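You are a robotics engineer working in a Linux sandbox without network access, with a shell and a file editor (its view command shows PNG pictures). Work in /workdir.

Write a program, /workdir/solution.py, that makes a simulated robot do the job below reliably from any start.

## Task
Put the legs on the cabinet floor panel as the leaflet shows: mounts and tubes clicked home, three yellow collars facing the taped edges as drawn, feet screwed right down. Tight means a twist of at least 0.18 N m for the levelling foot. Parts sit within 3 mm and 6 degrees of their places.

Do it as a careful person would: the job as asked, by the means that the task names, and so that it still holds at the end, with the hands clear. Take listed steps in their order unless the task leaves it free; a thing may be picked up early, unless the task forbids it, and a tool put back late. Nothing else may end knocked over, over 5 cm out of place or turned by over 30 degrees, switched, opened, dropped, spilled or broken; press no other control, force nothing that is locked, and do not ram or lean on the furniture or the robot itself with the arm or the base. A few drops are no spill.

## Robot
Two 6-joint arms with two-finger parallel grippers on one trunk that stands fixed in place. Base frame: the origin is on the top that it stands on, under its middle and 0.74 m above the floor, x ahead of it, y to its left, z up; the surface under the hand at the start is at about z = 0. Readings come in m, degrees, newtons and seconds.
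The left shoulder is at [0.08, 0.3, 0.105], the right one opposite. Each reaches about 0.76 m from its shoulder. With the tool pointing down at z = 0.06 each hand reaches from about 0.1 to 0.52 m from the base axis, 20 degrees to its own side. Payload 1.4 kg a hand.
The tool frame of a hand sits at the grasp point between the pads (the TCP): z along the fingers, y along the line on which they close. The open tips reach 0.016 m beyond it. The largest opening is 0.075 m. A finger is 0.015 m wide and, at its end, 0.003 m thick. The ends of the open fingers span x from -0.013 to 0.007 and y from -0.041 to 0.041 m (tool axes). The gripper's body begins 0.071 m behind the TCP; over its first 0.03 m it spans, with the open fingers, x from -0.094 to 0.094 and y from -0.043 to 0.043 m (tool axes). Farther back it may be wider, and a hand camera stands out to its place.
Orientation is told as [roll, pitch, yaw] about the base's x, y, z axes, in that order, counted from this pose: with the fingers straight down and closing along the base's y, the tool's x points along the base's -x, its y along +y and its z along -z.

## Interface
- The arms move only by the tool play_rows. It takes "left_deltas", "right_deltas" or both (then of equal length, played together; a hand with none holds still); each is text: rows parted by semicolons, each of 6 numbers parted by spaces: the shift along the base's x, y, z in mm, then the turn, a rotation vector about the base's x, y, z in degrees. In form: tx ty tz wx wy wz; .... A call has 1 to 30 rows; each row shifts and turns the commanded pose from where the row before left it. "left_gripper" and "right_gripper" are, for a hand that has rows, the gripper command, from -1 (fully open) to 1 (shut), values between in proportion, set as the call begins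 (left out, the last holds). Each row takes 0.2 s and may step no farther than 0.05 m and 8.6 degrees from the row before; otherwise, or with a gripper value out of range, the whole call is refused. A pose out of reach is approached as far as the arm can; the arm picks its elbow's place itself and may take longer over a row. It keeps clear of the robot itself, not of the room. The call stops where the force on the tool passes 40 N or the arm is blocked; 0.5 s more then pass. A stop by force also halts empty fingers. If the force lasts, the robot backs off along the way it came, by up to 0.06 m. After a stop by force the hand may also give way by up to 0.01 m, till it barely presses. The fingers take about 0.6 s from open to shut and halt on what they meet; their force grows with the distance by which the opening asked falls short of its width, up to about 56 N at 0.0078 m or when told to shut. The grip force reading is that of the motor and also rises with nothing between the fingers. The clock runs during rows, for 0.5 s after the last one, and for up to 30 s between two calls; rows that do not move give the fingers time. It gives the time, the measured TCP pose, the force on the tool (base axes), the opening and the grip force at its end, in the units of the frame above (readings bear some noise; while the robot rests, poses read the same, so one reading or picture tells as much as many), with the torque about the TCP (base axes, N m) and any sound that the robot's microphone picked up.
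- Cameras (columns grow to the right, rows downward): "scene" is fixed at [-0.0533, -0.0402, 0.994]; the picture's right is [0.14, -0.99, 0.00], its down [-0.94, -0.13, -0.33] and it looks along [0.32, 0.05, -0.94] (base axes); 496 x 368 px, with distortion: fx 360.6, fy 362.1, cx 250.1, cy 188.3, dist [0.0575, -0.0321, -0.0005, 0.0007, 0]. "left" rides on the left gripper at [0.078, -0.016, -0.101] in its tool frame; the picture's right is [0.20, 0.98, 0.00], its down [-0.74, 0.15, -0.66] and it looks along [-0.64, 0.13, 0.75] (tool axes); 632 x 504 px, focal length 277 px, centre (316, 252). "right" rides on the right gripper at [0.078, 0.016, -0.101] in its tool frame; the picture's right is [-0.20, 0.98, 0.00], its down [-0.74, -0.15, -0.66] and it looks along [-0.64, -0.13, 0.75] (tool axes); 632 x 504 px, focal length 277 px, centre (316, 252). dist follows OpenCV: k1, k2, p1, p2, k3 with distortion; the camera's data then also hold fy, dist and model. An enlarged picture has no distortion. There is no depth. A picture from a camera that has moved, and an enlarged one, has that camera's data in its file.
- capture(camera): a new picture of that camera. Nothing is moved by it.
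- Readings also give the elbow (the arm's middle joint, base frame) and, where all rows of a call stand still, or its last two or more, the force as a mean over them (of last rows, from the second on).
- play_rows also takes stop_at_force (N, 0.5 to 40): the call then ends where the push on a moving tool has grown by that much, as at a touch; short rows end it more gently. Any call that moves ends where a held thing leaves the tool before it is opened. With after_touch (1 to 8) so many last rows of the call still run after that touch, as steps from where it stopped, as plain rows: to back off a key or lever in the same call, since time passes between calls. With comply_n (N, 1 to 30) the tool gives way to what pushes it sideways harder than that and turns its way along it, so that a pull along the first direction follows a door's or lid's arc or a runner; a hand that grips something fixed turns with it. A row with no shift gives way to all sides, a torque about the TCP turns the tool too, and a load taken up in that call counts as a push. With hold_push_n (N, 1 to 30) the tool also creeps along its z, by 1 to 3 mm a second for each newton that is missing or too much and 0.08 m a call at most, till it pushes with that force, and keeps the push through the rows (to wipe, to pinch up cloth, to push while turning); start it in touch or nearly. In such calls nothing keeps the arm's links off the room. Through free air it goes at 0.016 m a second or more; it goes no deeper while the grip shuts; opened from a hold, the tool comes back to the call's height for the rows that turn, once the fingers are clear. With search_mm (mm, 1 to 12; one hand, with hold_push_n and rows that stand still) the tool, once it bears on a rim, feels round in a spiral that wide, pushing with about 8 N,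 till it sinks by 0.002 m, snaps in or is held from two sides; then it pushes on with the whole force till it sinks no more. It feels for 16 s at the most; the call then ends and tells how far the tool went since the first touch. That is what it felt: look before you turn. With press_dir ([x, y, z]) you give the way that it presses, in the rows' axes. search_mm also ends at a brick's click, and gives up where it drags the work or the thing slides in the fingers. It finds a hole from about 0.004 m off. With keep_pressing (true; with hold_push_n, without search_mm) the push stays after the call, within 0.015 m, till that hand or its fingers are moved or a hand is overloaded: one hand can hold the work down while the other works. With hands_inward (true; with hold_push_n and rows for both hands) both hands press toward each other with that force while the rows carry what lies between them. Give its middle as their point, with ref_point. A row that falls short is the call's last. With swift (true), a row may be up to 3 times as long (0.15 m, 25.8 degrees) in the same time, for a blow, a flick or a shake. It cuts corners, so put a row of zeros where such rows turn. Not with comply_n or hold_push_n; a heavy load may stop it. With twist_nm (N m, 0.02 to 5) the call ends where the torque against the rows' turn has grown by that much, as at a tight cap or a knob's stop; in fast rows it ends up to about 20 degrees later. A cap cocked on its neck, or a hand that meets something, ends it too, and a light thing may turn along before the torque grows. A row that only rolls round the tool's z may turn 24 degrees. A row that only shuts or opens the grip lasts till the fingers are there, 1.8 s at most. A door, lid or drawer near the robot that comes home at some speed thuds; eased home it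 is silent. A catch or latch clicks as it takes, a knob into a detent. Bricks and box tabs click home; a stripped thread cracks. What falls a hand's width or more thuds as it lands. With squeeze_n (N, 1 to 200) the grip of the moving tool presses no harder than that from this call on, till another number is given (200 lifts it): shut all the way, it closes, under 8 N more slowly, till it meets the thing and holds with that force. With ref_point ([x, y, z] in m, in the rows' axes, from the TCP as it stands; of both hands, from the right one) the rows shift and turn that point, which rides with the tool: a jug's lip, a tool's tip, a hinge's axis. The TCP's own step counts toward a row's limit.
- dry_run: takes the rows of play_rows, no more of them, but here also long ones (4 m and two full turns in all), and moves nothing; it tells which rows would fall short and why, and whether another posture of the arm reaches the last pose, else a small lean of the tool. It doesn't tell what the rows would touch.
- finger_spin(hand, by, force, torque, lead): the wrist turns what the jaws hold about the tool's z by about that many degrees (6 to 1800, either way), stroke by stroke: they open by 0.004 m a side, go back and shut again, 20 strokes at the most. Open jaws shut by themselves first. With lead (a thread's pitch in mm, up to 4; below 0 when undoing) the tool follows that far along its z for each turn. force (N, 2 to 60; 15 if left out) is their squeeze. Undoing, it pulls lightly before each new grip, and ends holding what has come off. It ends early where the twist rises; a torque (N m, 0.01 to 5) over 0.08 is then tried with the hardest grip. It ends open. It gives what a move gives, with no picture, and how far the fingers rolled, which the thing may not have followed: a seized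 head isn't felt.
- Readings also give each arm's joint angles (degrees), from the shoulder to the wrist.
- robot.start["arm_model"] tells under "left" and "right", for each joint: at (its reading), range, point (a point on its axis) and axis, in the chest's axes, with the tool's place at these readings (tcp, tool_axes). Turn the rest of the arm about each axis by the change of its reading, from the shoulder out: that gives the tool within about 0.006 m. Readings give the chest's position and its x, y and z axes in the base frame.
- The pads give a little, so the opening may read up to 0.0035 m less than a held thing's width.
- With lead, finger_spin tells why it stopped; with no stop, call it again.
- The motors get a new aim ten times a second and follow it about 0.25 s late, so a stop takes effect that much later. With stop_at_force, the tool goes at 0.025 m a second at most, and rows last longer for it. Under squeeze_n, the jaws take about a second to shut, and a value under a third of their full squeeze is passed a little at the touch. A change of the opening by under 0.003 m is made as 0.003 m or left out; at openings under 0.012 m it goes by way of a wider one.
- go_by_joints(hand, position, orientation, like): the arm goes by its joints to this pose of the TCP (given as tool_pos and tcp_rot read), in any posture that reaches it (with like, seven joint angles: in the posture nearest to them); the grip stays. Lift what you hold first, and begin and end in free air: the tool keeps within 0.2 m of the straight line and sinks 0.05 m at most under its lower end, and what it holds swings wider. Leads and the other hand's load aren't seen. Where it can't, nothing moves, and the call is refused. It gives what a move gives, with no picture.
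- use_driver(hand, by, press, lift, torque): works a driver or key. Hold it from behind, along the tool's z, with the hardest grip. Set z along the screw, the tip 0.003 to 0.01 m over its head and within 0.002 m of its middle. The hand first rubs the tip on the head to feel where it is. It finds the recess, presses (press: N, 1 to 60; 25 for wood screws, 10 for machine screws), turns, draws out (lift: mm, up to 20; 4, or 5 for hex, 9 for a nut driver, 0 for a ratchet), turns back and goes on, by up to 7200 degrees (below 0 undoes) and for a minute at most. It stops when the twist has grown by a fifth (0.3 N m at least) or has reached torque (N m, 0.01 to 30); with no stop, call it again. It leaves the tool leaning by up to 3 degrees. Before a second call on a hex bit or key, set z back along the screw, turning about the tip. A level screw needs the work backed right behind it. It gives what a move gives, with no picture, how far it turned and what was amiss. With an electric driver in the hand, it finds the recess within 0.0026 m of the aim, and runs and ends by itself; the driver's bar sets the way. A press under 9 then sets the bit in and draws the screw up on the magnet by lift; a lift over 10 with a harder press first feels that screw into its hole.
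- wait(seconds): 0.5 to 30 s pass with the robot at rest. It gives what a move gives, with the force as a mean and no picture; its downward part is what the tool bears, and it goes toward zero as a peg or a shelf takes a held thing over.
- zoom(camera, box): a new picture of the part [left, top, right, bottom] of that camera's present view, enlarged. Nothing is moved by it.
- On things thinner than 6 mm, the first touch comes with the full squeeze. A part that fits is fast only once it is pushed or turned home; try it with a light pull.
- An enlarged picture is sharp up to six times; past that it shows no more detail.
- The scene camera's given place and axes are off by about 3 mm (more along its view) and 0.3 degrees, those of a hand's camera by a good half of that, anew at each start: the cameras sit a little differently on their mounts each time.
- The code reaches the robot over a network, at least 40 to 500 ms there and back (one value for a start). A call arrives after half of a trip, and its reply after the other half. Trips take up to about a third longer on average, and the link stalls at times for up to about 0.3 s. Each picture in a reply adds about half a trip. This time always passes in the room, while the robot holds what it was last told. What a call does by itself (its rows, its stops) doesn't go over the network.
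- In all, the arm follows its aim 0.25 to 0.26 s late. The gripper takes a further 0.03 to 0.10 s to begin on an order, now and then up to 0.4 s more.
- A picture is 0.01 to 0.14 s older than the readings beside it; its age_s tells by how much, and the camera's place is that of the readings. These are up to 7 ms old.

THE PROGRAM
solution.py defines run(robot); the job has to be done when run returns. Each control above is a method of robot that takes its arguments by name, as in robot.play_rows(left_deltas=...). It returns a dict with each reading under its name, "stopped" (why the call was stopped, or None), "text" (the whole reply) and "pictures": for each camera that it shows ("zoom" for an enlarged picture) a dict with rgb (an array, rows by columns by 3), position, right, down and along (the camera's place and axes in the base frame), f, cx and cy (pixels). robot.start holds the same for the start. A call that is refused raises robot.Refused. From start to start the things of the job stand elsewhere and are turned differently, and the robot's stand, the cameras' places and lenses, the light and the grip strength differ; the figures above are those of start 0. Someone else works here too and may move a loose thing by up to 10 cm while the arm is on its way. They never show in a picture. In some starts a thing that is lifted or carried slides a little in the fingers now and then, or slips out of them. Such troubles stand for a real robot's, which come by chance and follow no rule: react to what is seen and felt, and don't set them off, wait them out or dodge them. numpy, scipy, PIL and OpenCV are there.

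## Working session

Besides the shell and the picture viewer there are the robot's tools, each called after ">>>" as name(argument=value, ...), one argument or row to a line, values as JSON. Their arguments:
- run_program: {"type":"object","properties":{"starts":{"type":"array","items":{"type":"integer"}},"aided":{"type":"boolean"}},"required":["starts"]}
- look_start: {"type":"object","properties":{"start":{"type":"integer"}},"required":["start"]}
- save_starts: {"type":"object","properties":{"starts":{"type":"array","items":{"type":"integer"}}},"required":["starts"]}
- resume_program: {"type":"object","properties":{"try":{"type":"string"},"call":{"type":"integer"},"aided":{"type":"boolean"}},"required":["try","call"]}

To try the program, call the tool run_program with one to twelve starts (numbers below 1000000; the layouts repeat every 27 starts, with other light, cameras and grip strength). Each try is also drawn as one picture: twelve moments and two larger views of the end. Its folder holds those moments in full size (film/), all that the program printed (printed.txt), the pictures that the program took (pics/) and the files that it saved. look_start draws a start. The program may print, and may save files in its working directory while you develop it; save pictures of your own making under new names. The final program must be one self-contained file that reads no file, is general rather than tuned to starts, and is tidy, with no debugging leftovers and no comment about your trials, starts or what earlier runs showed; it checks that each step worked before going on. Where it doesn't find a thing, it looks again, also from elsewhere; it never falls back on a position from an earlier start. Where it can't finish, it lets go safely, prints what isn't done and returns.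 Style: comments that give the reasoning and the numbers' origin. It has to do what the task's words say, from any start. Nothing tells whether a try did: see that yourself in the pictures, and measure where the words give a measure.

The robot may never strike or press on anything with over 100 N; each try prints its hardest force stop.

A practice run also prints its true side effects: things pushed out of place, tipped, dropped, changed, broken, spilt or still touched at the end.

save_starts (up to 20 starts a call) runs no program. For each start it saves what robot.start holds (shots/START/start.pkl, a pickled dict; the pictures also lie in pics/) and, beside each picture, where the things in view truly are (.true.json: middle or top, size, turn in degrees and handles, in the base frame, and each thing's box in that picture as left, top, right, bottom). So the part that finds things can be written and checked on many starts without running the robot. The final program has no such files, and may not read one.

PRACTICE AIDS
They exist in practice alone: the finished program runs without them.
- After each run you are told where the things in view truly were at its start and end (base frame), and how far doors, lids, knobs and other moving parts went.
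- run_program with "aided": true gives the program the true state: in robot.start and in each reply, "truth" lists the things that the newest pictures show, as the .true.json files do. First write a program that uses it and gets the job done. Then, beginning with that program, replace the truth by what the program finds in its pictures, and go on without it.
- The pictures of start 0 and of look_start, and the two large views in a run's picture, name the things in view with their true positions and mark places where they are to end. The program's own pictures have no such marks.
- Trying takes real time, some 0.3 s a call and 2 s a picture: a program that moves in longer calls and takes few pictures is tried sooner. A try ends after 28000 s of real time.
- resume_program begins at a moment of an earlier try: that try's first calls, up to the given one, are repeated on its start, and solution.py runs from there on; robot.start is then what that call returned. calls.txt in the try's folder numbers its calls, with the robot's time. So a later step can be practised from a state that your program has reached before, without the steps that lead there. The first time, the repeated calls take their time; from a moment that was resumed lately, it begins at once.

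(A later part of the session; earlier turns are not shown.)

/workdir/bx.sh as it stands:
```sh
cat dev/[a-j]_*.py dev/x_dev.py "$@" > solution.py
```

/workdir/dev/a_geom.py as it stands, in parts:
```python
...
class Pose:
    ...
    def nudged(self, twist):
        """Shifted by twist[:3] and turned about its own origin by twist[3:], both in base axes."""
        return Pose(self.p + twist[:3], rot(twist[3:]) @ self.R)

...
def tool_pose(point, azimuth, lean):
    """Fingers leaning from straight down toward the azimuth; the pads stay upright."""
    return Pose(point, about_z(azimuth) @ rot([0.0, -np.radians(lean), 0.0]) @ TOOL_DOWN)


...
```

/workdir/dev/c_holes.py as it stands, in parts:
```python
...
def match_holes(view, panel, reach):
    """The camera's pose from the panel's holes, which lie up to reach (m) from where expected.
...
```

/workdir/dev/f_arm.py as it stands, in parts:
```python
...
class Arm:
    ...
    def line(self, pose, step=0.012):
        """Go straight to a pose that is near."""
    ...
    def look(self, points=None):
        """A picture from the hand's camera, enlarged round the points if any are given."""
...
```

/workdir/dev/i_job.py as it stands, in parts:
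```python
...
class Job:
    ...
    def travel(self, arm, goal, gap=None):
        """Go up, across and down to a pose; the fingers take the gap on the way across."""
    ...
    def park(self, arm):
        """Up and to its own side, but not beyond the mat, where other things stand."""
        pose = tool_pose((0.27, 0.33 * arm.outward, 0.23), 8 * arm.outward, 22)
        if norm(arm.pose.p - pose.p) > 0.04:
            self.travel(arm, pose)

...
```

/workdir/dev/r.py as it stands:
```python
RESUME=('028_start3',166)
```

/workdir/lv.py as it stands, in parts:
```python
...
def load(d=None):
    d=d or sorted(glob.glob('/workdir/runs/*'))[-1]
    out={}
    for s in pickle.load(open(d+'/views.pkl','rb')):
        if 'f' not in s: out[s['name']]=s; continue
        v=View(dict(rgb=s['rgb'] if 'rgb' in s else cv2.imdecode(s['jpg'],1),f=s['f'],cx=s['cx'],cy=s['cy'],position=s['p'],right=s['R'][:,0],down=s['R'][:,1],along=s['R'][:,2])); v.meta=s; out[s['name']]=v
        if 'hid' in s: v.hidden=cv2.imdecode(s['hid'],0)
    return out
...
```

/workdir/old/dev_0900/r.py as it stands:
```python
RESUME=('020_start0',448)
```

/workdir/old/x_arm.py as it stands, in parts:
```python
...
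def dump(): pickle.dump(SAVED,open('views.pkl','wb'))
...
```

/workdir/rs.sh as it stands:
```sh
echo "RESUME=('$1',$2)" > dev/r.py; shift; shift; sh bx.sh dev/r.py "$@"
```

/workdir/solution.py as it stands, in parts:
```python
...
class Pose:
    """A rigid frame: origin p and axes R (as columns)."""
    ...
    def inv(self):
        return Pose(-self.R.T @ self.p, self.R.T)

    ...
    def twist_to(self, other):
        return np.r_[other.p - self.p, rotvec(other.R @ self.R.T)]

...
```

```bash
cd /workdir; cat dev/h_plan.py dev/e_parts.py
```

```text
# How each kind is held and where it goes. Lengths in m, from the part's origin or the table.
#   grasp: the TCP's height on the part; the fingertips, 0.016 beyond it, then clear what is below.
#   opening: about 0.01 a side more than its width.   width: what the fingers read on it.
#   turns: the tool's azimuths on it that meet round, bare wall.   period: its symmetry.
#   seat: its height when home.   entry: how far above home it meets the rim that it goes into.
Handling = collections.namedtuple("Handling", "grasp opening width turns period seat entry")
HANDLING = {
    "mount": Handling(0.035, 0.062, 0.0422, list(range(0, 360, 10)), 90, 0.009, 0.009),
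    "tube": Handling(0.092, 0.054, 0.0343, list(range(0, 360, 10)), 10, 0.022, 0.022),
    "collar": Handling(0.0195, 0.062, 0.0415, [a + b for a in (0, 180) for b in range(-30, 31, 10)], 360, 0.084, 0.042),
    "foot": Handling(0.036, 0.072, 0.0525, list(range(0, 360, 10)), 10, 0.1, 0.026),
}
# As the leaflet draws it: the two collars at the FRONT tape face it, the far one at the END tape faces that.
COLLAR_YAWS = {0: 90.0, 2: 0.0, 3: 0.0}
LEANS = (-30, -20, -10, 0, 8, 15, 20, 25, 30, 35, 42, 50)
HOVER = 0.04      # from this far above its grasp the open fingers clear any part's top
# (x, y, radius, top) of the arms' shoulders, the camera's pole and its foot.
ROBOT_POSTS = [(0.06, 0.3, 0.035, 0.12), (0.06, -0.3, 0.035, 0.12), (0, 0, 0.025, 1.0), (0, 0, 0.048, 0.06)]

Move = collections.namedtuple("Move", "cost arm part grasp goal leg")


def filled(box):
    """Points at most 15 mm apart throughout a solid with two rings of four corners."""
    corners = box[[0, 1, 3, 2, 4, 5, 7, 6]].reshape(2, 2, 2, 3)
    for axis in range(3):
        low, high = np.take(corners, 0, axis), np.take(corners, 1, axis)
        corners = np.linspace(low, high, int(np.linalg.norm(high - low, axis=-1).max() / 0.015) + 2, axis=axis)
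    return corners.reshape(-1, 3)


def hand_points(arm, gap):
    """The fingers, the gripper's body, the wrist and the camera, in the tool's frame."""
    wrist, camera = prism(rectangle(-35, 35, -35, 35), -190, -130), prism(rectangle(-19, 19, -19, 19), -34, 4)
    return np.vstack([filled(box) for box in hand_solids(gap) + [wrist, arm.lens_place(camera)]])


def posts_of(part):
    """Upright cylinders (x, y, radius, top) that hold a part."""
    x, y, _ = part.middle()
    base, top = part.pose.p[2], part.pose.p[2] + HEIGHTS[part.kind]
    return {"mount": [(x, y, 0.036, base + 0.013), (x, y, 0.023, top)], "tube": [(x, y, 0.021, top)],
            "collar": [(x, y, 0.03, top)], "foot": [(x, y, 0.027, top)]}[part.kind]


def shortfall(have, want, unit):
    return (max(want - have, 0.0) / unit) ** 2


class Bench:
    """What is known of the table: the panel, the parts on it and off it, and other things."""

    def __init__(self, panel):
        self.panel = panel
        self.fitted = [{} for _ in LEG_PLACES]    # for each leg, kind: pose in the panel's frame
        self.loose = []
        self.clutter = np.zeros((len(MAP_X), len(MAP_Y)))

    def seat(self, kind, leg):
        yaw = COLLAR_YAWS[leg] if kind == "collar" else 0.0
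        return self.panel * flat_pose(*LEG_PLACES[leg, :2], HANDLING[kind].seat - PANEL_TOP, yaw)

    def height(self, kind, leg):
        """How far (m) a fitted part stands above its place."""
        return self.fitted[leg][kind].p[2] + PANEL_TOP - HANDLING[kind].seat

    def upright(self, kind, leg):
        """A fitted part's pose, taken to be on the leg's axis; only a collar's turn matters."""
        turn = self.fitted[leg][kind].yaw - COLLAR_YAWS[leg] if kind == "collar" else 0.0
        return self.seat(kind, leg) * flat_pose(0, 0, self.height(kind, leg), turn)

    def open_legs(self, kind):
        return [leg for leg in (COLLAR_YAWS if kind == "collar" else range(4)) if kind not in self.fitted[leg]]

    def fitted_parts(self, but_leg=None):
        return [Part(kind, self.panel * pose) for leg, parts in enumerate(self.fitted) if leg != but_leg
                for kind, pose in parts.items()]

    def pieces(self):
        """The panel with all that is fitted to it, as pieces in its own frame, from the back to the front."""
        solids = {"black": [], "yellow": []}
        for leg, parts in enumerate(self.fitted):
            if not parts:
                solids["black"] += [prism(circle(1000 * HOLE_RADIUS, *1000 * hole[:2]), 0, 0) for hole in HOLES[4 * leg:4 * leg + 4]]
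            for kind, pose in parts.items():    # a mount's pegs are out of sight
                solids[COLOURS[kind]] += [pose(solid) for solid in SHAPES[kind][:2 if kind == "mount" else None]]
        return [("white", [PANEL_FACE])] + [piece for piece in solids.items() if piece[1]]

    def posts(self, but_part=None, but_leg=None):
        parts = [part for part in self.loose if part is not but_part] + self.fitted_parts(but_leg)
        return np.array(ROBOT_POSTS + [post for part in parts for post in posts_of(part)])

    def clearance(self, points, posts, floor_weight=1.0):
        """How far (m) the points stay from what is known, and how far above what may be there."""
        aside = np.hypot(points[:, 0, None] - posts[:, 0], points[:, 1, None] - posts[:, 1]) - posts[:, 2]
        local = self.panel.inv()(points)
        known = min(np.maximum(aside, points[:, 2, None] - posts[:, 3]).min(), floor_weight * points[:, 2].min(),
                    np.maximum(np.abs(local[:, :2]).max(1) - PANEL_SHAPE.max(), floor_weight * local[:, 2]).min())
        cells = np.clip(np.round((points[:, :2] - [MAP_X[0], MAP_Y[0]]) / CELL).astype(int), 0, np.array(self.clutter.shape) - 1)
        heights = self.clutter[cells[:, 0], cells[:, 1]]
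        return known, np.where(heights > 0, points[:, 2] - heights, 1.0).min()

    def stance_cost(self, arm, pose, rise, points, posts):
        """How awkward it is to work with the tool at a pose and up to rise above it; inf if it can't be."""
        # The top is tried a little farther out, to leave room for corrections.
        top = pose.raised(rise).shifted(about_z(arm.azimuth(pose.p)) @ [0.008, 0, 0])
        if min(arm.kin.margin(arm.kin.inverse(end)) for end in (top, pose)) < -5:
            return np.inf
        # Heights over the table are known better than distances aside, and a touch there is harmless.
        known, unknown = self.clearance(pose(points), posts, floor_weight=5.0)
        if known < 0.002:
            return np.inf
        low = arm.kin.solve(pose)
        margin = min(arm.kin.margin(low), arm.kin.margin(arm.kin.solve(top)))
        own = arm.own_clearance(low) if margin > 2 else -1.0
        if own < 0:
            return np.inf
        return (shortfall(margin, 10, 6) + shortfall(own, 0.012, 0.004) + shortfall(known, 0.013, 0.005)
                + min(shortfall(unknown, 0.005, 0.01), 8.0))

    def stances(self, arms, kind, pose, rise, posts, turns=range(0, 360, 10)):
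        """Costs of holding a part at a pose, by arm, lean and tens of degrees of azimuth on the part."""
        costs = np.full((len(arms), len(LEANS), 36), np.inf)
        for a, arm in enumerate(arms):
            points = hand_points(arm, HANDLING[kind].opening)
            for turn in turns if norm(pose.p - arm.kin.base) < 0.68 else ():
                askew = abs(wrap(pose.yaw + turn - arm.azimuth(pose.p)))
                for b, lean in enumerate(LEANS if askew < 115 else ()):
                    cost = self.stance_cost(arm, pose * grasp_on(kind, turn, lean), rise, points, posts)
                    costs[a, b, turn // 10] = cost + (lean / 35) ** 2 + (askew / 80) ** 2
        return costs

    def resting_places(self, part):
        """Where a part could be set down on the way: on the panel between the legs, or on bare mat."""
        places = [self.panel([x, y, 0]) for x in (-0.08, -0.04, 0, 0.04) for y in (-0.08, -0.04, 0, 0.04, 0.08)
                  if min(abs(x), abs(y)) < 0.02]
        places += [self.panel([x, y, -PANEL_TOP]) for x in np.arange(-0.13, 0.1, 0.06) for y in (-0.19, 0.19)]
        places += [self.panel([-0.19, y, -PANEL_TOP]) for y in (-0.1, -0.05, 0, 0.05)] + [part.pose.p]
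        ring, posts = np.c_[circle(0.038, count=12), np.full(12, 0.01)], self.posts(part)
        return [place for place in places if min(self.clearance(place + ring, posts, 5.0)) > 0.003]

    def next_move(self, arms, kind, banned):
        """The best move toward fitting the parts of a kind, or None; banned(arm, part, grasp) is left out."""
        handling = HANDLING[kind]
        parts, legs = [part for part in self.loose if part.kind == kind], self.open_legs(kind)
        takes = [self.stances(arms, kind, part.pose, HOVER, self.posts(part), handling.turns) for part in parts]
        for part, take in zip(parts, takes):
            for a, b, k in zip(*np.nonzero(np.isfinite(take))):
                take[a, b, k] += 2 * over_rib(kind, 10 * k) + 20 * banned(arms[a], part.pose * grasp_on(kind, 10 * k, LEANS[b]))
        puts = [self.stances(arms, kind, self.seat(kind, leg), handling.entry + 0.012, self.posts(but_leg=leg)) for leg in legs]

        def move(take, put, part, goal, leg):
            cost, (a, b, turn, more) = cheapest(take, put, handling)
            return Move(cost, arms[a], part, grasp_on(kind, turn, LEANS[b]), goal * flat_pose(0, 0, 0, more), leg)

        direct = {(i, j): move(takes[i], puts[j], parts[i], self.seat(kind, leg), leg)
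                  for i in range(len(parts)) for j, leg in enumerate(legs)}
        if not direct:
            return None
        # Parts are dealt to legs so that few need a second move, and the easiest goes first.
        count = min(len(parts), len(legs))
        deals = [list(zip(some, order)) for some in itertools.combinations(range(len(parts)), count)
                 for order in itertools.permutations(range(len(legs)), count)]
        deal = min(deals, key=lambda pairs: sum(min(direct[pair].cost, 9.0) for pair in pairs))
        best = min((direct[pair] for pair in deal), key=lambda found: found.cost)
        if best.cost > 5.0:    # else no two moves would be better
            for i, j in deal:
                for place in self.resting_places(parts[i]):
                    rests = self.stances(arms, kind, Pose(place), HOVER, self.posts(parts[i]), range(0, 360, 10))
                    for yaw in range(0, handling.period, 10):
                        rest = np.roll(rests, -yaw // 10, axis=2)
                        first = move(takes[i], rest, parts[i], flat_pose(*place, yaw), None)
                        cost = first.cost + cheapest(rest, puts[j], handling)[0] + 2.0
                        if cost < best.cost:
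                            best = first._replace(cost=cost)
                if best.cost < 8.0:
                    break
        return best if np.isfinite(best.cost) else None

    def route(self, arm, goal, points, posts, lowest):
        """Postures up, across and down to a pose, at the height that keeps the points clearest."""
        def column(pose, start):
            postures = [start]
            for height in np.arange(0.02, 0.3 - pose.p[2], 0.02):
                posture = arm.within_reach(pose.raised(height))
                if posture is None:
                    break
                postures.append(posture)
            return postures

        end = arm.within_reach(goal, 1.0)
        if end is None:
            return None
        up, down, best = column(arm.pose, arm.posture()), column(goal, end), (np.inf, None)
        for height in np.arange(lowest, 0.3, 0.02):
            rise, fall = (postures[:max(round((height - pose.p[2]) / 0.02), 0) + 1]
                          for postures, pose in ((up, arm.pose), (down, goal)))
            across = arm.between(rise[-1], fall[-1])
            # On the way the arm trails and sags by up to 0.015 m.
            gaps = [self.clearance(arm.kin.true_pose(q)(points), posts) for q in across]
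            cost = 3 * height + max(shortfall(known, 0.03, 0.01) + min(shortfall(unknown, 0.02, 0.02), 4) for known, unknown in gaps)
            if cost < best[0] and min(known for known, _ in gaps) > 0:
                best = (cost, (rise[1:], across, fall[-2::-1] if len(fall) > 1 else []))
            if cost < 3 * height + 0.05:
                break
        return best[1]


def over_rib(kind, turn):
    """A mount has ribs on its diagonals, up to 0.012 m below its rim."""
    return kind == "mount" and abs(wrap(turn, 90)) > 10


def grasp_on(kind, turn, lean):
    """The tool's pose in the part's frame."""
    return tool_pose((0, 0, HANDLING[kind].grasp + 0.006 * over_rib(kind, turn)), turn, lean)


def cheapest(take, put, handling):
    """The least cost of one grasp at both ends, and its arm, lean, turn and the part's extra turn."""
    extras = range(0, 360, handling.period)
    turns = np.array(handling.turns) // 10 % 36
    costs = np.array([(take + np.roll(put, -extra // 10, axis=2))[:, :, turns] for extra in extras])
    e, a, b, k = np.unravel_index(costs.argmin(), costs.shape)
    return costs.min(), (a, b, 10 * turns[k], extras[e])


# Each part's origin is on its axis, in the face that it stands on; sizes in mm, measured in
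# close pictures. A collar's plate looks along its -x.
def rounded_square(half, radius):
    inner = half - radius
    return np.vstack([circle(radius, inner * np.sign(np.cos(np.radians(a + 45))),
                             inner * np.sign(np.sin(np.radians(a + 45))), a, a + 90, 6) for a in (0, 90, 180, 270)])


SHAPES = {
    "mount": [np.vstack([prism(rounded_square(29, 7), 9.4, 12.5), prism(rounded_square(28.5, 7), 9, 13)]),
              lathe((22.5, 13), (22.5, 34.4), (21.9, 35))]
    + [lathe((2.8, 0), (3.8, 1.5), (3.8, 9), x=1000 * x, y=1000 * y) for x, y, _ in PEG_PLACES],
    "tube": [lathe((17, 0), (18, 1), (18, 103.4), (17.4, 104)), lathe((20.5, 57), (21, 57.5), (21, 61.5), (20.5, 62))],
    "collar": [prism(np.vstack([circle(22.3, 0, 0, a, a + 23.7, 4), circle(18.6, 0, 0, a, a + 23.7, 2)]), 0, 14.7)
               for a in 37.8 + 23.7 * np.arange(12)]
    + [prism(rectangle(-31.1, -27.5, -20, 20), 0, 24), prism(rectangle(-27.5, -21.3, -4, 4), 0, 14.7)],
    "foot": [lathe((25.7, 27), (26.7, 28), (26.7, 38.8), (25.7, 41)), lathe((11.3, 0), (13, 2), (13, 27))],
}
HEIGHTS = {"mount": 0.035, "tube": 0.104, "collar": 0.024, "foot": 0.041}
COLOURS = {"mount": "black", "tube": "black", "collar": "yellow", "foot": "black"}
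PANEL_SHAPE = prism(rectangle(-133, 133, -132, 132), -18, 0)
PANEL_FACE = np.linspace(PANEL_SHAPE[4:], np.roll(PANEL_SHAPE[4:], 1, 0), 12, endpoint=False).reshape(-1, 3)


def hand_solids(gap):
    """Fingers and body in the tool's frame, measured from the other hand's camera."""
    # Cuts through a finger at z: its span in x and its thickness (mm).
    cuts = [(16, -6, 6, 3), (-30, -42, 9, 12), (-56, -90, 10, 30), (-72, -90, 10, 30)]
    solids = [prism(rectangle(-92, 10, -43, 43), -101, -71)]
    for side in (1, -1):
        rings = [prism(rectangle(x0, x1, side * 500 * gap, side * (500 * gap + thick)), z, z)[:4] for z, x0, x1, thick in cuts]
        solids += [np.vstack(pair) for pair in zip(rings, rings[1:])]
    return solids
```

```bash
cd /workdir; cat dev/d_fit.py dev/g_survey.py
```

```text
OUTLINE_STEP = 0.002


def prism(outline, z0, z1):
    """Corners (m) of an upright convex solid; the arguments are in mm."""
    outline = np.asarray(outline, float)
    return np.vstack([np.c_[outline, np.full(len(outline), z)] for z in (z0, z1)]) / 1000


def circle(radius, x=0.0, y=0.0, start=0.0, end=360.0, count=36):
    angles = np.radians(np.linspace(start, end, count, endpoint=end - start < 360))
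    return np.c_[x + radius * np.cos(angles), y + radius * np.sin(angles)]


def rectangle(x0, x1, y0, y1):
    return np.array([[x0, y0], [x1, y0], [x1, y1], [x0, y1]], float)


def lathe(*profile, x=0.0, y=0.0):
    """A convex turned solid from (radius, z) pairs in mm."""
    return np.vstack([np.c_[circle(radius, x, y), np.full(36, z)] for radius, z in profile]) / 1000


def hull_of(pixels):
    """Indices of a point set's outline, clockwise in the picture."""
    return cv2.convexHull(pixels.astype(np.float32), returnPoints=False)[:, 0]


def cover(view, solids, grow=0):
    """Mask of the pixels that convex solids (corners in the base frame) cover."""
    mask = np.zeros(view.rgb.shape[:2], np.uint8)
    for solid in solids:
        depth = view.depth(solid)
        if depth.max() > 0.02:
            pixels = np.clip(view.project(solid[depth > 0.01]), -20000, 20000)
            cv2.fillConvexPoly(mask, np.round(pixels[hull_of(pixels)] * 8).astype(np.int32), 1, shift=3)
    return cv2.dilate(mask, np.ones((2 * grow + 1,) * 2)) if grow else mask


def outline(view, solids, pose):
    """Points (in the part's frame) along its silhouette, with their outward normals in the picture."""
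    points, normals, hulls = [], [], []
    for solid in solids:
        solid = solid[view.depth(pose(solid)) > 0.03]
        if len(solid) < 3:
            continue
        pixels = view.project(pose(solid))
        order = hull_of(pixels)
        corners, pixels = solid[order], pixels[order]
        hulls.append(pixels)
        steps, sides = np.roll(corners, -1, 0) - corners, np.roll(pixels, -1, 0) - pixels
        run = np.r_[0, np.cumsum(np.linalg.norm(sides, axis=1))]
        stride = OUTLINE_STEP * view.scale(pose(corners.mean(0)))
        at = np.arange(stride / 2, run[-1], stride)
        k = np.searchsorted(run, at, side="right") - 1
        length = (run[k + 1] - run[k])[:, None]
        points.append(corners[k] + steps[k] * (at - run[k])[:, None] / length)
        normals.append(sides[k][:, ::-1] * [1, -1] / length)
    points, normals = np.vstack([np.empty((0, 3))] + points), np.vstack([np.empty((0, 2))] + normals)
    shown = view.inside(view.project(pose(points)), 4)
    points, normals = points[shown], normals[shown]
    # A point is on the silhouette if the spot just outside it belongs to none of the solids.
    beyond, free = view.project(pose(points)) + 1.5 * normals, np.ones(len(points), bool)
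    for pixels in hulls:
        outward = (np.roll(pixels, -1, 0) - pixels)[:, ::-1] * [1, -1]
        free &= (beyond @ outward.T > (pixels * outward).sum(1)).any(1)
    return points[free], normals[free]


def sample(image, pixels):
    grid = pixels.astype(np.float32).reshape(-1, pixels.shape[-2], 2)
    return cv2.remap(image, grid, None, cv2.INTER_LINEAR, borderMode=cv2.BORDER_REPLICATE).reshape(pixels.shape[:-1])


def shade(view, colour):
    """A picture in which a thing of this colour is higher than what surrounds it.

    Logarithms make the edges equally strong in light and in shadow."""
    if colour not in view.shades:
        red, green, blue = np.log(cv2.GaussianBlur(view.rgb.astype(np.float32), (0, 0), 0.7) + 8).transpose(2, 0, 1)
        view.shades[colour] = {"black": -green, "white": (red + blue) / 2, "yellow": red - blue}[colour]
    return view.shades[colour]


def find_edges(view, colour, pixels, normals, reach):
    """Along each normal, the offset (pixels) of the best fall in shade, and the fall's height."""
    offsets = np.arange(-reach - 1.0, reach + 1.5, 0.5)
    line = np.mean([sample(shade(view, colour), (pixels + side * normals[:, ::-1] * [1, -1])[:, None]
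                           + offsets[:, None] * normals[:, None]) for side in (-1.5, 0, 1.5)], axis=0)
    # The place is taken from plain brightness: in logarithms it would lean to the dark side.
    fall = line[:, :-4] - line[:, 4:]
    k = (fall * np.exp(-(offsets[2:-2] / (1.5 * reach)) ** 2)).argmax(1)
    rows = np.arange(len(k))[:, None]
    near = np.clip(k[:, None] + np.arange(-2, 7), 0, len(offsets) - 1)
    plain = line[rows, near] if colour == "yellow" else np.exp(line[rows, near] * (-1 if colour == "black" else 1))
    slope = np.abs(np.diff(plain, axis=1)) ** 2 + 1e-9
    middles = (offsets[near[:, 1:]] + offsets[near[:, :-1]]) / 2
    return (slope * middles).sum(1) / slope.sum(1), fall[rows[:, 0], k]


def edge_support(view, colour, pixels, normals, width):
    """0 to 1 at each pixel: how clearly the shade falls across it along the normal."""
    image = shade(view, colour)
    fall = sample(image, pixels - width * normals) - sample(image, pixels + width * normals)
    return np.clip(fall / 0.35, -0.3, 1.0)


def visible_outlines(view, pieces, pose, hidden):
    """For each (colour, solids) of a thing, the outline that neither the mask nor a later piece hides."""
    found = []
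    for colour, solids in pieces[::-1]:
        points, normals = outline(view, solids, pose)
        columns, rows = np.round(view.project(pose(points))).astype(int).T
        good = hidden[rows, columns] == 0
        if good.any():
            found.append((view, colour, points[good], normals[good]))
        if len(pieces) > 1:
            hidden = hidden | cover(view, [pose(solid) for solid in solids], 2)
    return found


def sweep_outline(outlines, pose, twists, width):
    """For each twist of the thing, the number of outline points within width (m) of an edge."""
    turns = Rotation.from_rotvec(twists[:, 3:]).as_matrix() @ pose.R
    score = np.zeros(len(twists))
    for view, colour, points, normals in outlines:
        every = len(points) // 60 + 1
        moved = points[::every] @ turns.transpose(0, 2, 1) + (pose.p + twists[:, :3])[:, None]
        score += every * edge_support(view, colour, view.project(moved), normals[::every],
                                      max(1.2, width * view.scale(pose.p))).sum(1)
    return score


def fit_outline(views, pieces, pose, freedom, others=(), sweep=(), slack=0.00012):
    """Refine a thing's pose so that its silhouette lies on the pictures' edges.

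    freedom: rows of twists (about the thing's origin), each one standard deviation long.
    others: solids that hide the thing or merge with it.
    sweep: rows of freedom to be searched first, over three deviations either way.
    slack: how well (m) the model and the cameras' poses can be expected to agree.
    Returns the pose, the share of the visible silhouette that lies on an edge, and its length (m)."""
    start, x = pose, np.zeros(len(freedom))
    masks = [view.hidden | cover(view, others, int(0.001 * view.scale(pose.p)) + 1) for view in views]

    def outlines_at(where):
        return [found for view, mask in zip(views, masks) for found in visible_outlines(view, pieces, where, mask)]

    if sweep:
        outlines, span, width = outlines_at(pose), 3.0, 0.0025
        for _ in range(3):
            trials = np.tile(x, (9 ** len(sweep), 1))
            trials[:, list(sweep)] += list(itertools.product(np.linspace(-span, span, 9), repeat=len(sweep)))
            score = sweep_outline(outlines, start, trials @ freedom, width) - 0.1 * (trials ** 2).sum(1)
            x, span, width = trials[score.argmax()], span / 3, width / 2
    for reach in (0.003, 0.0015, 0.001, 0.001):
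        pose, rows, misses, strong = start.nudged(x @ freedom), [], [], []
        for view, colour, points, normals in outlines_at(pose):
            pixels, scale = view.project(pose(points)), view.scale(pose.p)
            offsets, heights = find_edges(view, colour, pixels, normals, max(2, round((reach + slack) * scale)))
            noise = 0.2 + slack * scale    # pixels
            moves = [view.project(pose.nudged(0.01 * twist)(points)) - pixels for twist in freedom]
            rows.append((np.array(moves) * normals).sum(2).T / 0.01 / noise)
            misses.append(offsets / noise)
            strong.append(np.clip(heights / 0.3, 0, 1) * (heights > 0.08))
        if sum(map(len, rows)) < 12:
            return start, 0.0, 0.0
        rows, misses, strong = np.vstack(rows), np.concatenate(misses), np.concatenate(strong)
        step = np.zeros(len(x))
        for tolerance in (6.0, 4.0, 2.5, 2.0, 2.0):
            weights = 0.3 * strong / (1 + ((misses - rows @ step) / tolerance) ** 2) ** 2
            step = np.linalg.solve(rows.T * weights @ rows + np.eye(len(x)), rows.T * weights @ misses - x)
        x = x + step
    share = float(np.mean(strong * (np.abs(misses - rows @ step) < 2.5)))
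    return start.nudged(x @ freedom), share, len(rows) * OUTLINE_STEP


def freedom_about(pose, frame, shifts, turns):
    """Twists of a thing that may shift (mm) along and turn (degrees) about a frame's axes."""
    rows = [np.r_[axis * size / 1000, 0, 0, 0] for axis, size in zip(frame.R.T, shifts)]
    for axis, size in zip(frame.R.T, turns):
        turn = axis * np.radians(size)
        rows.append(np.r_[np.cross(turn, pose.p - frame.p), turn])
    return np.array(rows)


# The table is mapped in cells of 4 mm, over all that the hands can reach.
CELL = 0.004
MAP_X, MAP_Y = np.arange(-0.1, 0.8, CELL), np.arange(-0.6, 0.7, CELL)
# Each kind's radius (mm) at these heights (m) when it stands on the table.
LEVELS = (0.008, 0.02, 0.032, 0.05, 0.07, 0.095)
PROFILES = {"mount": (26, 22, 22, 0, 0, 0), "foot": (13, 13, 26, 0, 0, 0), "tube": (18,) * 6,
            "collar": (24, 0, 0, 0, 0, 0)}
# The arms' base plates and the scene camera's pole.
ROBOT_STANDS = [prism(rectangle(24, 96, y - 100, y + 100), 0, 20) for y in (300, -300)] + [prism(circle(45), 0, 20)]


class Part:
    def __init__(self, kind, pose):
        self.kind, self.pose = kind, pose

    def pieces(self):
        return [(COLOURS[self.kind], SHAPES[self.kind])]

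    def solids(self):
        return [self.pose(solid) for solid in SHAPES[self.kind]]

    def middle(self):
        return self.pose([-0.009 * (self.kind == "collar"), 0, HEIGHTS[self.kind] / 2])


def solids_of(parts):
    return [solid for part in parts for solid in part.solids()]


def colour_masks(view):
    """Where a picture shows the green mat, and black and yellow things.

    Ratios of colours hold in sun and shadow: in logarithms the mat's green exceeds its red and
    blue by 0.14 to 0.27 and that of grey things by under 0.08; yellow has 0.8 more red than blue."""
    if not view.masks:
        red, green, blue = np.log(cv2.GaussianBlur(view.rgb.astype(np.float32), (0, 0), 1.2) + 6).transpose(2, 0, 1)
        yellow = red - blue > 0.75
        mat = (green - (red + blue) / 2 > 0.12) & ~yellow & (view.hidden == 0)
        level = np.median(green[mat]) if mat.any() else 4.4
        view.masks = {"mat": mat & (green > level - 1.6), "yellow": yellow,
                      "black": (green < level - 1.6) | (~mat & ~yellow & (green < level - 0.25))}
    return view.masks


def on_level(view, image, z):
    """A picture laid on the map's cells at a height; 0 where they are out of view."""
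    camera = np.array([[view.f, 0, view.centre[0]], [0, view.f, view.centre[1]], [0, 0, 1]]) @ view.pose.R.T
    mapping = camera @ np.c_[[0, CELL, 0], [CELL, 0, 0], [MAP_X[0], MAP_Y[0], z] - view.pose.p]
    laid = cv2.warpPerspective(image.astype(np.float32), mapping, (len(MAP_Y), len(MAP_X)),
                               flags=cv2.INTER_LINEAR | cv2.WARP_INVERSE_MAP)
    depth = mapping[2, 0] * np.arange(len(MAP_Y)) + mapping[2, 1] * np.arange(len(MAP_X))[:, None] + mapping[2, 2]
    return laid * (depth > 0.04)


def footprints(solids, border):
    """The map's cells that lie under the solids or within the border (m) of them."""
    under = np.zeros((len(MAP_X), len(MAP_Y)), np.uint8)
    for solid in solids:
        cells = (solid[:, 1::-1] - [MAP_Y[0], MAP_X[0]]) / CELL
        cv2.fillConvexPoly(under, np.round(cells[hull_of(cells)]).astype(np.int32), 1)
    return cv2.dilate(under, np.ones((2 * round(border / CELL) + 1,) * 2)) > 0


def disc_mean(grid, inner, outer):
    """The mean of a map over a ring (radii in mm) round each cell."""
    radii = 1000 * CELL * np.hypot(*np.mgrid[-12:13, -12:13])
    ring = ((radii >= inner) & (radii <= outer)).astype(np.float32)
    return cv2.filter2D(grid, -1, ring / ring.sum())


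def likely_places(views, others, on_panel):
    """(score, x, y, z, kind), best first: places where all pictures show a kind's colour within
    its shape, and some show another just round it."""
    def laid(view, mask, z):
        return np.where(on_panel, on_level(view, mask, z + PANEL_TOP), on_level(view, mask, z))

    votes = {colour: np.zeros((len(LEVELS), len(MAP_X), len(MAP_Y)), np.float32) for colour in ("black", "yellow")}
    seen = np.zeros_like(votes["black"])
    for view in views:
        masks, clear = colour_masks(view), (view.hidden | cover(view, others, 1)) == 0
        for level, z in enumerate(LEVELS):
            seen[level] += laid(view, clear, z)
            for colour in votes:
                votes[colour][level] += laid(view, masks[colour] & clear, z)
    places, robot = [], footprints(ROBOT_STANDS, 0.015) | (MAP_X[:, None] < 0.03)
    for kind in PROFILES:
        full = (votes[COLOURS[kind]] / (seen + 0.1)) ** 2
        if kind == "collar":    # its ring is filled in
            full[0] = cv2.morphologyEx(full[0], cv2.MORPH_CLOSE, cv2.getStructuringElement(cv2.MORPH_ELLIPSE, (13, 13)))
        within = np.mean([disc_mean(grid, 0, r - 3) for grid, r in zip(full, PROFILES[kind]) if r], axis=0)
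        around = np.mean([disc_mean(grid, r + 4 if r else 0, max(r + 14, 30)) for grid, r in zip(full, PROFILES[kind])], axis=0)
        score = within - around
        peaks = (score == cv2.dilate(score, np.ones((7, 7)))) & (score > 0.15) & ~robot
        places += [(score[i, j], MAP_X[i], MAP_Y[j], PANEL_TOP * on_panel[i, j], kind) for i, j in zip(*np.nonzero(peaks))]
    return sorted(places, reverse=True)


def clearest(views, part, others, count):
    """The views that show most pixels of a part."""
    def pixels(view):
        if not view.inside(view.project(part.middle())) or view.depth(part.middle()) < 0.06:
            return 0.0
        shown = cover(view, part.solids())
        clear = shown & ~(view.hidden | cover(view, others))
        return clear.sum() * (clear.sum() / (shown.sum() + 1)) ** 3

    worth = np.array([pixels(view) for view in views])
    return [views[i] for i in np.argsort(-worth)[:count] if worth[i] > 60]


def fit_standing(views, part, others, spread, turns=(0,), slack=0.0005):
    """Fit a part that stands within 3 spreads (mm) of its pose; returns the share and length seen."""
    fits = []
    for turn in turns:
        pose = part.pose.turned_about(part.middle(), about_z(turn))
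        freedom = freedom_about(pose, pose, (spread, spread, 0.5), (0.1, 0.1, 8))
        sweep = (0, 1, 5) if part.kind in ("mount", "collar") else (0, 1)
        fits.append(fit_outline(views, part.pieces(), pose, freedom, others, sweep, slack))
    part.pose, share, length = max(fits, key=lambda fit: fit[1])
    return share, length


def find_parts(views, wanted, panel, others):
    """Parts that stand on the table or the panel, of the kinds in the list, apart from the known solids."""
    found, tried = [], []
    places = likely_places(views, others, footprints([panel(PANEL_SHAPE)], 0))
    for _, x, y, z, kind in places[:80]:
        spot, missing = np.array([x, y, z]), list(wanted)
        for part in found:
            missing.remove(part.kind)
        if kind not in missing or any(norm(spot - other) < 0.02 for other in tried) \
                or any(norm(spot - part.pose.p) < 0.038 for part in found):
            continue
        tried.append(spot)
        # Every kind that is likely about here is tried; its outline and its fill decide.
        known, rivals = others + solids_of(found), []
        for score, x, y, z, rival in places:
            if np.hypot(x - spot[0], y - spot[1]) < 0.015:
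                part = Part(rival, flat_pose(x, y, z))
                part.pose = part.pose.shifted((part.pose.p - part.middle()) * [1, 1, 0])
                turns = {"mount": (0, 45), "collar": range(0, 360, 45)}.get(rival, (0,))
                share, length = fit_standing(clearest(views, part, known, 3), part, known, 3, turns)
                if share > 0.5 and share + score > 1.22 and length > 0.1:
                    rivals.append((share + score, part))
        best = max(rivals, key=lambda rival: rival[0], default=(0, None))[1]
        if best and best.kind in missing:
            found.append(best)
    for part in found:
        known = others + solids_of(other for other in found if other is not part)
        fit_standing(clearest(views, part, known, 4), part, known, 1)
    return found


def is_gone(view, part, others):
    """Whether a picture shows bare mat in a part's place. Glare, or an arm in the way, proves nothing."""
    if view.depth(part.middle()) < 0.06 or not view.inside(view.project(part.middle())):
        return False
    place = cover(view, part.solids())
    shown = (place & ~(view.hidden | cover(view, others, 2))) > 0
    if shown.sum() < max(150, 0.4 * place.sum()):
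        return False
    slack = 2 * int(0.003 * view.scale(part.middle())) + 1
    bare = cv2.erode(colour_masks(view)["mat"].astype(np.uint8), np.ones((slack, slack)))
    return bare[shown].mean() > 0.35


def clutter_heights(views, known):
    """How high (m) things that aren't among the known solids may stand on each cell.

    A spot is empty if some picture shows the mat through it."""
    heights = np.full((len(MAP_X), len(MAP_Y)), np.inf, np.float32)
    for view in views:
        mat = cv2.erode(colour_masks(view)["mat"].astype(np.uint8), np.ones((5, 5)))
        for z in np.arange(0.0, 0.091, 0.015):
            heights[(on_level(view, mat, z) > 0.9) & (heights > z)] = z
    heights[footprints(known, 0.012)] = 0
    plates = footprints(ROBOT_STANDS, 0.03)
    heights[plates] = np.minimum(heights[plates], 0.02)
    # What was never seen through (leaflets, the room beyond the mat) is taken to be the taller
    # the wider it is: it rises about as steeply as the leaflet leans.
    inside = CELL * cv2.distanceTransform(np.isinf(heights).astype(np.uint8), cv2.DIST_L2, 5)
    heights = np.where(inside > 0, 0.09 + 2.0 * np.maximum(inside - 0.03, 0), heights).astype(np.float32)
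    return cv2.dilate(cv2.morphologyEx(heights, cv2.MORPH_OPEN, np.ones((3, 3))), np.ones((5, 5)))
```

```bash
cd /workdir; cat dev/e7.py; grep -v "^   !" runs/029_start3/log.txt | head -60 | cut -c1-200; ls runs | tail -8
```

```text
def resumed(job):
    L,R=job.arms; link=job.link
    r=link.call('capture',camera='left'); log([k for k in r], r['pictures']['left'].keys())
    rng=np.random.default_rng(0)
    def watch(tag,arm):
        p0=arm.read; out=[]
        for i in range(3):
            v=arm.look(); out.append(1000*((v.given*arm.lens_place.inv()).p-p0.p))
        arm.note(link.call('wait',seconds=1.)); log(tag,*out,1000*(arm.read.p-p0.p))
    for i in range(5):
        P=tool_pose((.3+rng.uniform(-.05,.1),.08+rng.uniform(-.08,.08),.14),-40+rng.uniform(-30,30),20)
        job.travel(L,P); watch('travel',L); L.line(P); watch('line',L); L.line(P.raised(-.008)); watch('line2',L)
    job.park(L); job.travel(R,tool_pose((.22,.05,.2),60,25))
    out=[]; shown=0
    def dry(arm,goal,tag,via=None):
        nonlocal shown
        q=arm.kin.inverse(goal)
        if arm.kin.margin(q)<2: return
        qs=[arm.posture()]
        for t in ([arm.kin.inverse(via)] if via is not None else [])+[q]:
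            if arm.kin.margin(t)<0: return
            s=qs[-1]; qs+=[s+(t-s)*(i+1)/12 for i in range(12)]
        rows=';'.join(' '.join('%.3f'%v for v in np.r_[1000*t[:3],np.degrees(t[3:])]) for t in arm.twists_through(qs))
        D=link.call('dry_run',**{arm.side+'_deltas':rows}); t=D['text']
        if shown<3 and ('meet' in t or shown<1): log({k:str(v)[:500] for k,v in D.items()}); shown+=1
        out.append((tag,arm.side,qs,[a.posture() for a in job.arms],t))
    for i in range(500):
        g=tool_pose((rng.uniform(.05,.2),rng.uniform(.13,.3),rng.choice([.035,.075,.11,.15])),85+rng.uniform(-100,100),rng.uniform(0,50))
        dry(R,g,'other',g.shifted([0.03,-.1,.03]))
    for i in range(250):
        g=tool_pose((rng.uniform(.04,.17),rng.uniform(-.12,.12),rng.choice([.035,.075,.11,.15])),85+rng.uniform(-100,100),rng.uniform(-10,40))
        dry(R,g,'pole',g.shifted([0.12,0,.03]))
    pickle.dump(out,open('dry.pkl','wb'))
['stopped', 'text', 'taken', 'pictures'] dict_keys(['position', 'right', 'down', 'along', 'f', 'cx', 'cy', 'age_s', 'rgb'])
travel [-0.8   1.21 -0.63] [-1.48  0.41 -0.24] [-1.18  0.67 -0.24] [-0.1 -0.1  0. ]
line [-0.32  1.16 -0.26] [-0.32  1.16 -0.26] [-0.32  1.16 -0.26] [0.1 0.  0.1]
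line2 [-0.76  1.21 -0.05] [-0.77  1.21 -0.06] [-0.77  1.21 -0.06] [0. 0. 0.]
travel [-0.27  0.38 -0.31] [-0.27  0.39 -0.31] [-0.27  0.4  -0.31] [-0.2 -0.2  0. ]
line [-0.23  0.07 -0.39] [-0.23  0.07 -0.39] [-0.23  0.07 -0.39] [0. 0. 0.]
line2 [ 0.09  0.22 -0.48] [ 0.08  0.23 -0.5 ] [ 0.06  0.86 -0.56] [0.1 0.1 0. ]
travel [-0.75  0.84 -0.45] [-0.75  0.85 -0.46] [-0.85  0.84 -0.46] [-0.1  0.  -0.1]
line [-0.67  0.43 -0.28] [-0.65  0.49 -0.33] [-0.76  0.5  -0.36] [-0.1  0.  -0.1]
line2 [-1.    0.41  0.33] [-1.31  0.15  0.45] [-0.97  0.66  0.34] [-0.2 -0.2  0.1]
travel [-0.53  1.62 -0.31] [-0.54  1.51 -0.31] [-0.63  1.41 -0.3 ] [ 0.  -0.1  0. ]
line [-0.76  1.49 -0.12] [-0.77  1.49 -0.12] [-0.77  1.49 -0.13] [ 0.   0.  -0.1]
line2 [-0.41  1.01 -0.24] [-0.41  1.01 -0.24] [-0.41  1.01 -0.24] [ 0.   0.1 -0.1]
travel [-0.55  0.77 -0.57] [-0.55  0.77 -0.57] [-0.56  0.78 -0.58] [ 0.   0.1 -0.1]
line [-0.28  0.38 -0.04] [-0.28  0.39 -0.04] [-0.28  0.39 -0.04] [0.  0.  0.1]
line2 [-0.33  0.9  -0.2 ] [-0.33  0.91 -0.21] [-0.33  0.91 -0.21] [0. 0. 0.]
{'stopped': 'None', 'text': 'every row is in reach', 'every row is in reach': '', 'pictures': '{}'}
{'stopped': 'None', 'text': 'right hand would fall short: row 23, 24 (row 23: the arm would meet the other arm; short by 0.007 m and 0.0 degrees; no clear posture reaches the last pose from here; it d
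{'stopped': 'None', 'text': 'right hand would fall short: row 22, 23, 24 (row 22: the arm would meet the other arm; short by 0.004 m and 0.0 degrees; no clear posture reaches the last pose from here)'
end 654 cpu 4 real 271
024_start0
025_start0
026_start0
027_start0
028_start1
028_start2
028_start3
029_start3
```

```bash
cd /workdir; cat dev/c_holes.py; cat > dev/e8.py <<'E'
def resumed(job):
    L,R=job.arms; link=job.link; rng=np.random.default_rng(1); out=[]
    job.park(R)
    panel=job.bench.panel
    for P in (tool_pose(panel.p+[-.05,.03,.14],-40,20),tool_pose(panel.p+[-.0,-.04,.13],-10,30)):
        job.travel(L,P)
        for i in range(12):
            L.line(P.nudged(np.r_[rng.normal(0,.004,3),rng.normal(0,.01,3)]))
            for j in range(2):
                v=L.look(); m=match_holes(v,panel,.02)
                if m: out.append((P.p,i,j,L.read.p,L.read.R,v.given.p,v.given.R,m[0].p,m[0].R,m[1],L.direction.copy(),L.q.copy()))
    pickle.dump((out,L.lens_place.p,L.lens_place.R),open('pp.pkl','wb'))
E
sh rs.sh 028_start3 166 dev/e8.py; grep -n "@ " runs/028_start3/log.txt | head
```

```text
# The panel's frame lies in the middle of its top face; -x points to the FRONT tape and -y to
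# the END tape. Sizes are measured in hand-camera pictures.
PANEL_TOP = 0.018
LEG_PLACES = np.array([[0.088, -0.092, 0], [0.088, 0.092, 0], [-0.088, -0.092, 0], [-0.088, 0.092, 0]])
PEG_PLACES = 0.016 * np.array([[1, 1, 0], [-1, 1, 0], [-1, -1, 0], [1, -1, 0]])
HOLES = (LEG_PLACES[:, None] + PEG_PLACES).reshape(-1, 3)
HOLE_RADIUS = 0.004
TAPES = np.array([point for along in np.linspace(-0.04, 0.04, 17) for point in ([-0.115, along, 0], [along, -0.115, 0])])


def dark_spots(view):
    """Middles (pixels) of the dark spots that have a hole's size if they lie on the panel."""
    grey = cv2.cvtColor(view.rgb, cv2.COLOR_RGB2GRAY).astype(np.float32)
    widest = int(2.6 * HOLE_RADIUS * view.f / (view.pose.p[2] - PANEL_TOP)) + 5
    paper = cv2.morphologyEx(cv2.GaussianBlur(grey, (0, 0), 1.0), cv2.MORPH_CLOSE, np.ones((widest | 1,) * 2))
    dark = (grey < 0.72 * paper) & (paper > 60)
    _, _, stats, middles = cv2.connectedComponentsWithStats(dark.astype(np.uint8))
    stats, middles = stats[1:], middles[1:]
    rays = view.rays(middles)
    depth = (view.pose.p[2] - PANEL_TOP) / np.maximum(-rays[:, 2], 1e-3)
    area = np.pi * (HOLE_RADIUS * view.f / depth) ** 2 * np.maximum(-rays[:, 2], 1e-3)
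    good = (stats[:, 4] > 0.5 * area) & (stats[:, 4] < 1.7 * area + 8) & (stats[:, 4] > 6)
    good &= (stats[:, 4] > 0.5 * stats[:, 2] * stats[:, 3]) & view.inside(middles, stats[:, 2:4].max(1)[:, None] / 2 + 1)
    return middles[good]


def vote_for_panel(view, panel, reach, turns):
    """The panel's pose that puts most holes on dark spots, up to reach (m) from the given one."""
    ground, best = view.on_plane(dark_spots(view), PANEL_TOP), (4.0, None)
    # Each pairing of a spot with a hole proposes a shift; the right one suits many other pairs.
    for turn in turns:
        turned = panel.turned_about(panel.p, about_z(turn))
        shifts = (ground[:, None] - turned(HOLES)).reshape(-1, 3)
        shifts = shifts[np.linalg.norm(shifts, axis=1) < reach]
        if len(shifts):
            votes = np.exp(-((shifts[:, None] - shifts) ** 2).sum(2) / 0.007 ** 2).sum(1)
            if votes.max() > best[0]:
                best = (votes.max(), turned.shifted(shifts[votes.argmax()]))
    return best[1]


def match_holes(view, panel, reach):
    """The camera's pose from the panel's holes, which lie up to reach (m) from where expected.

    Returns the pose and the matrix that weighs a twist from it, or None."""
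    spots, holes = dark_spots(view), panel(HOLES)
    seen = vote_for_panel(view, panel, reach, range(-12, 13, 2))
    if seen is None:
        return None
    pose, loose = panel * seen.inv() * view.pose, np.r_[[1 / 0.02] * 3, [1 / 0.06] * 3]
    for tolerance in (0.014, 0.012, 0.008, 0.004, 0.002, 0.001):
        gaps = np.linalg.norm(view.project(holes, pose)[:, None] - spots, axis=2)
        hit = gaps.min(1) < tolerance * view.f / np.linalg.norm(holes - pose.p, axis=1)
        if hit.sum() < 7:
            return None
        targets, start = spots[gaps.argmin(1)[hit]], pose
        fit = least_squares(lambda x: np.r_[(view.project(holes[hit], start.nudged(x)) - targets).ravel(), 0.1 * loose * x],
                            np.zeros(6), loss="soft_l1")
        pose = start.nudged(fit.x)
    if np.sqrt(np.mean(fit.fun[:-6] ** 2)) > 0.4 or hit.reshape(4, 4).any(1).sum() < 3:
        return None
    # Spots are found to 0.15 px; what the arm's model can't explain is 0.35 mm and 0.08 degrees.
    covariance = np.linalg.inv(fit.jac.T @ fit.jac) * 0.15 ** 2 + np.diag([0.00035] * 3 + [0.0014] * 3) ** 2
    return pose, np.linalg.cholesky(np.linalg.inv(covariance)).T


def panel_in(view, guess):
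    """The panel's pose anywhere within 0.25 m of the guess; the yellow tapes tell its sides."""
    panel = vote_for_panel(view, guess, 0.25, range(-90, 90, 2))
    if panel is None:
        return None
    # The holes look the same after half a turn, and nearly so after a quarter.
    turned = [panel.turned_about(panel.p, about_z(turn)) for turn in (0, 90, 180, 270)]
    yellow = [sample(shade(view, "yellow"), view.project(pose(TAPES))[None]).mean() for pose in turned]
    return turned[int(np.argmax(yellow))]
1:@ 0 cpu 0 real 0
19:@ 97 cpu 18 real 132
36:@ 142 cpu 24 real 193
48:@ 166 cpu 28 real 229
57:@ 182 cpu 29 real 246
67:@ 216 cpu 35 real 292
77:@ 253 cpu 40 real 337
87:@ 288 cpu 46 real 382
98:@ 319 cpu 52 real 426
113:@ 353 cpu 58 real 473
```

>>> resume_program(
  try="028_start3",
  call=166,
)

```text
start 3: the program ran to its end; ended at 279 s after 81 calls; force stops 0; side effects: none; picture: runs/030_start3/film.png
truly, at the start (base frame, m): cabinet floor panel middle [0.35, 0.036, 0.009], turned -88.0 degrees; plinth collar middle [0.412, 0.243, 0.012], turned -76.0 degrees; plinth collar middle [0.437, 0.351, 0.012], turned -120.0 degrees; plinth collar middle [0.492, 0.231, 0.012], turned 3.0 degrees; leg mount middle [0.123, 0.195, 0.018], turned -97.0 degrees; leg tube middle [0.383, -0.159, 0.052], turned -81.0 degrees; levelling foot middle [0.122, -0.12, 0.021], turned -70.0 degrees; leg mount middle [0.21, 0.281, 0.018], turned -106.0 degrees; leg tube middle [0.393, -0.256, 0.052], turned -94.0 degrees; levelling foot middle [0.206, -0.229, 0.021], turned -105.0 degrees; leg mount middle [0.311, 0.243, 0.018], turned -82.0 degrees; leg tube middle [0.469, -0.145, 0.052], turned -106.0 degrees; levelling foot middle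 [0.306, -0.164, 0.021], turned -90.0 degrees; leg mount middle [0.319, 0.326, 0.018], turned -83.0 degrees; leg tube middle [0.497, -0.229, 0.052], turned -75.0 degrees; levelling foot middle [0.305, -0.257, 0.021], turned -87.0 degrees
truly, at the end (base frame, m): cabinet floor panel middle [0.351, 0.036, 0.009], turned -88.0 degrees; plinth collar middle [0.412, 0.243, 0.012], turned -76.0 degrees; plinth collar middle [0.437, 0.351, 0.012], turned -120.0 degrees; plinth collar middle [0.492, 0.231, 0.012], turned 3.0 degrees; leg mount middle [0.123, 0.195, 0.018], turned -97.0 degrees; leg tube middle [0.383, -0.159, 0.052], turned -81.0 degrees; levelling foot middle [0.122, -0.12, 0.021], turned -70.0 degrees; leg mount middle [0.26, 0.125, 0.027], turned -178.0 degrees; leg tube middle [0.393, -0.256, 0.052], turned -94.0 degrees; levelling foot middle [0.206, -0.229, 0.021], turned -105.0 degrees; leg mount middle [0.436, 0.132, 0.027], turned -89.0 degrees; leg tube middle [0.469, -0.145, 0.052], turned -106.0 degrees; levelling foot middle [0.306, -0.164, 0.021], turned -90.0 degrees; leg mount middle [0.267, -0.059, 0.027], turned -178.0 degrees; leg tube middle [0.497, -0.229, 0.052], turned -75.0 degrees; levelling foot middle [0.305, -0.257, 0.021], turned -87.0 degrees
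```

```bash
cd /workdir; cat runs/030_start3/log.txt | tail -5; cat > t10.py <<'E'
import pickle,sys
src=open('solution.py').read().split('import pickle,time')[0]; exec(src)
np.set_printoptions(precision=2,suppress=True,linewidth=200)
out,lp,lR=pickle.load(open('runs/030_start3/pp.pkl','rb')); LP=Pose(lp,lR)
for P in {tuple(o[0]) for o in out}:
    A=[];B=[]
    for o in out:
        if tuple(o[0])!=P: continue
        read=Pose(o[3],o[4]); given=Pose(o[5],o[6]); seen=Pose(o[7],o[8])
        g=given*LP.inv(); s=seen*LP.inv()
        a=read.twist_to(s); b=g.twist_to(s); c=read.twist_to(g)
        A.append(a);B.append(b)
        print(o[1],o[2],'seen-read',a[:3]*1000,np.degrees(a[3:]),'given-read',c[:3]*1000,np.degrees(c[3:]),o[10])
    print('std read',np.std(A,0)[:3]*1000,np.degrees(np.std(A,0)[3:]),'std given',np.std(B,0)[:3]*1000,np.degrees(np.std(B,0)[3:]))
E
python3 t10.py
```

```text
end 247 cpu 3 real 51
```

```bash
cd /workdir; ls -la runs/030_start3 runs/030_start3/pics | head -30; python3 -c "
import pickle
o=pickle.load(open('runs/030_start3/pp.pkl','rb'));print(len(o[0]))"
```

```text
runs/030_start3:
total 1352
drwxr-xr-x  4 agent agent    4096 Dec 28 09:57 .
drwxr-xr-x 42 agent agent    4096 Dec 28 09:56 ..
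-rw-r--r--  1 agent agent    5033 Jan  1  1970 calls.txt
drwxr-xr-x  2 agent agent    4096 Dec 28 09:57 film
-rw-r--r--  1 agent agent 1246948 Jan  1  1970 film.png
-rw-r--r--  1 agent agent      22 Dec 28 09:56 log.txt
drwxr-xr-x  2 agent agent    4096 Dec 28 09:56 pics
-rw-r--r--  1 agent agent     280 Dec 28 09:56 pp.pkl
-rw-r--r--  1 agent agent       0 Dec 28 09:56 printed.txt
-rw-r--r--  1 agent agent   97945 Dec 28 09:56 solution.py
-rw-r--r--  1 agent agent       5 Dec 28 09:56 views.pkl

runs/030_start3/pics:
total 24500
drwxr-xr-x 2 agent agent   4096 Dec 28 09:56 .
drwxr-xr-x 4 agent agent   4096 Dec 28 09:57 ..
-rw-r--r-- 1 agent agent    195 Jan  1  1970 204_left.json
-rw-r--r-- 1 agent agent 520746 Jan  1  1970 204_left.png
-rw-r--r-- 1 agent agent    196 Jan  1  1970 205_left.json
-rw-r--r-- 1 agent agent 520276 Jan  1  1970 205_left.png
-rw-r--r-- 1 agent agent    199 Jan  1  1970 207_left.json
-rw-r--r-- 1 agent agent 519653 Jan  1  1970 207_left.png
-rw-r--r-- 1 agent agent    198 Jan  1  1970 208_left.json
-rw-r--r-- 1 agent agent 518982 Jan  1  1970 208_left.png
-rw-r--r-- 1 agent agent    199 Jan  1  1970 211_left.json
-rw-r--r-- 1 agent agent 522183 Jan  1  1970 211_left.png
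-rw-r--r-- 1 agent agent    198 Jan  1  1970 212_left.json
-rw-r--r-- 1 agent agent 521530 Jan  1  1970 212_left.png
0
```

```bash
cd /workdir; sh rs.sh 028_start3 97 dev/e8.py; cat runs/030_start3/pics/204_left.json
```

```text
{"position": [0.2168, 0.1328, 0.2298], "right": [0.47, 0.88, -0.0683], "down": [0.4927, -0.1974, 0.8475], "along": [0.7323, -0.432, -0.5264], "f": 277.0, "cx": 316.0, "cy": 252.0, "age_s": 0.045}
```

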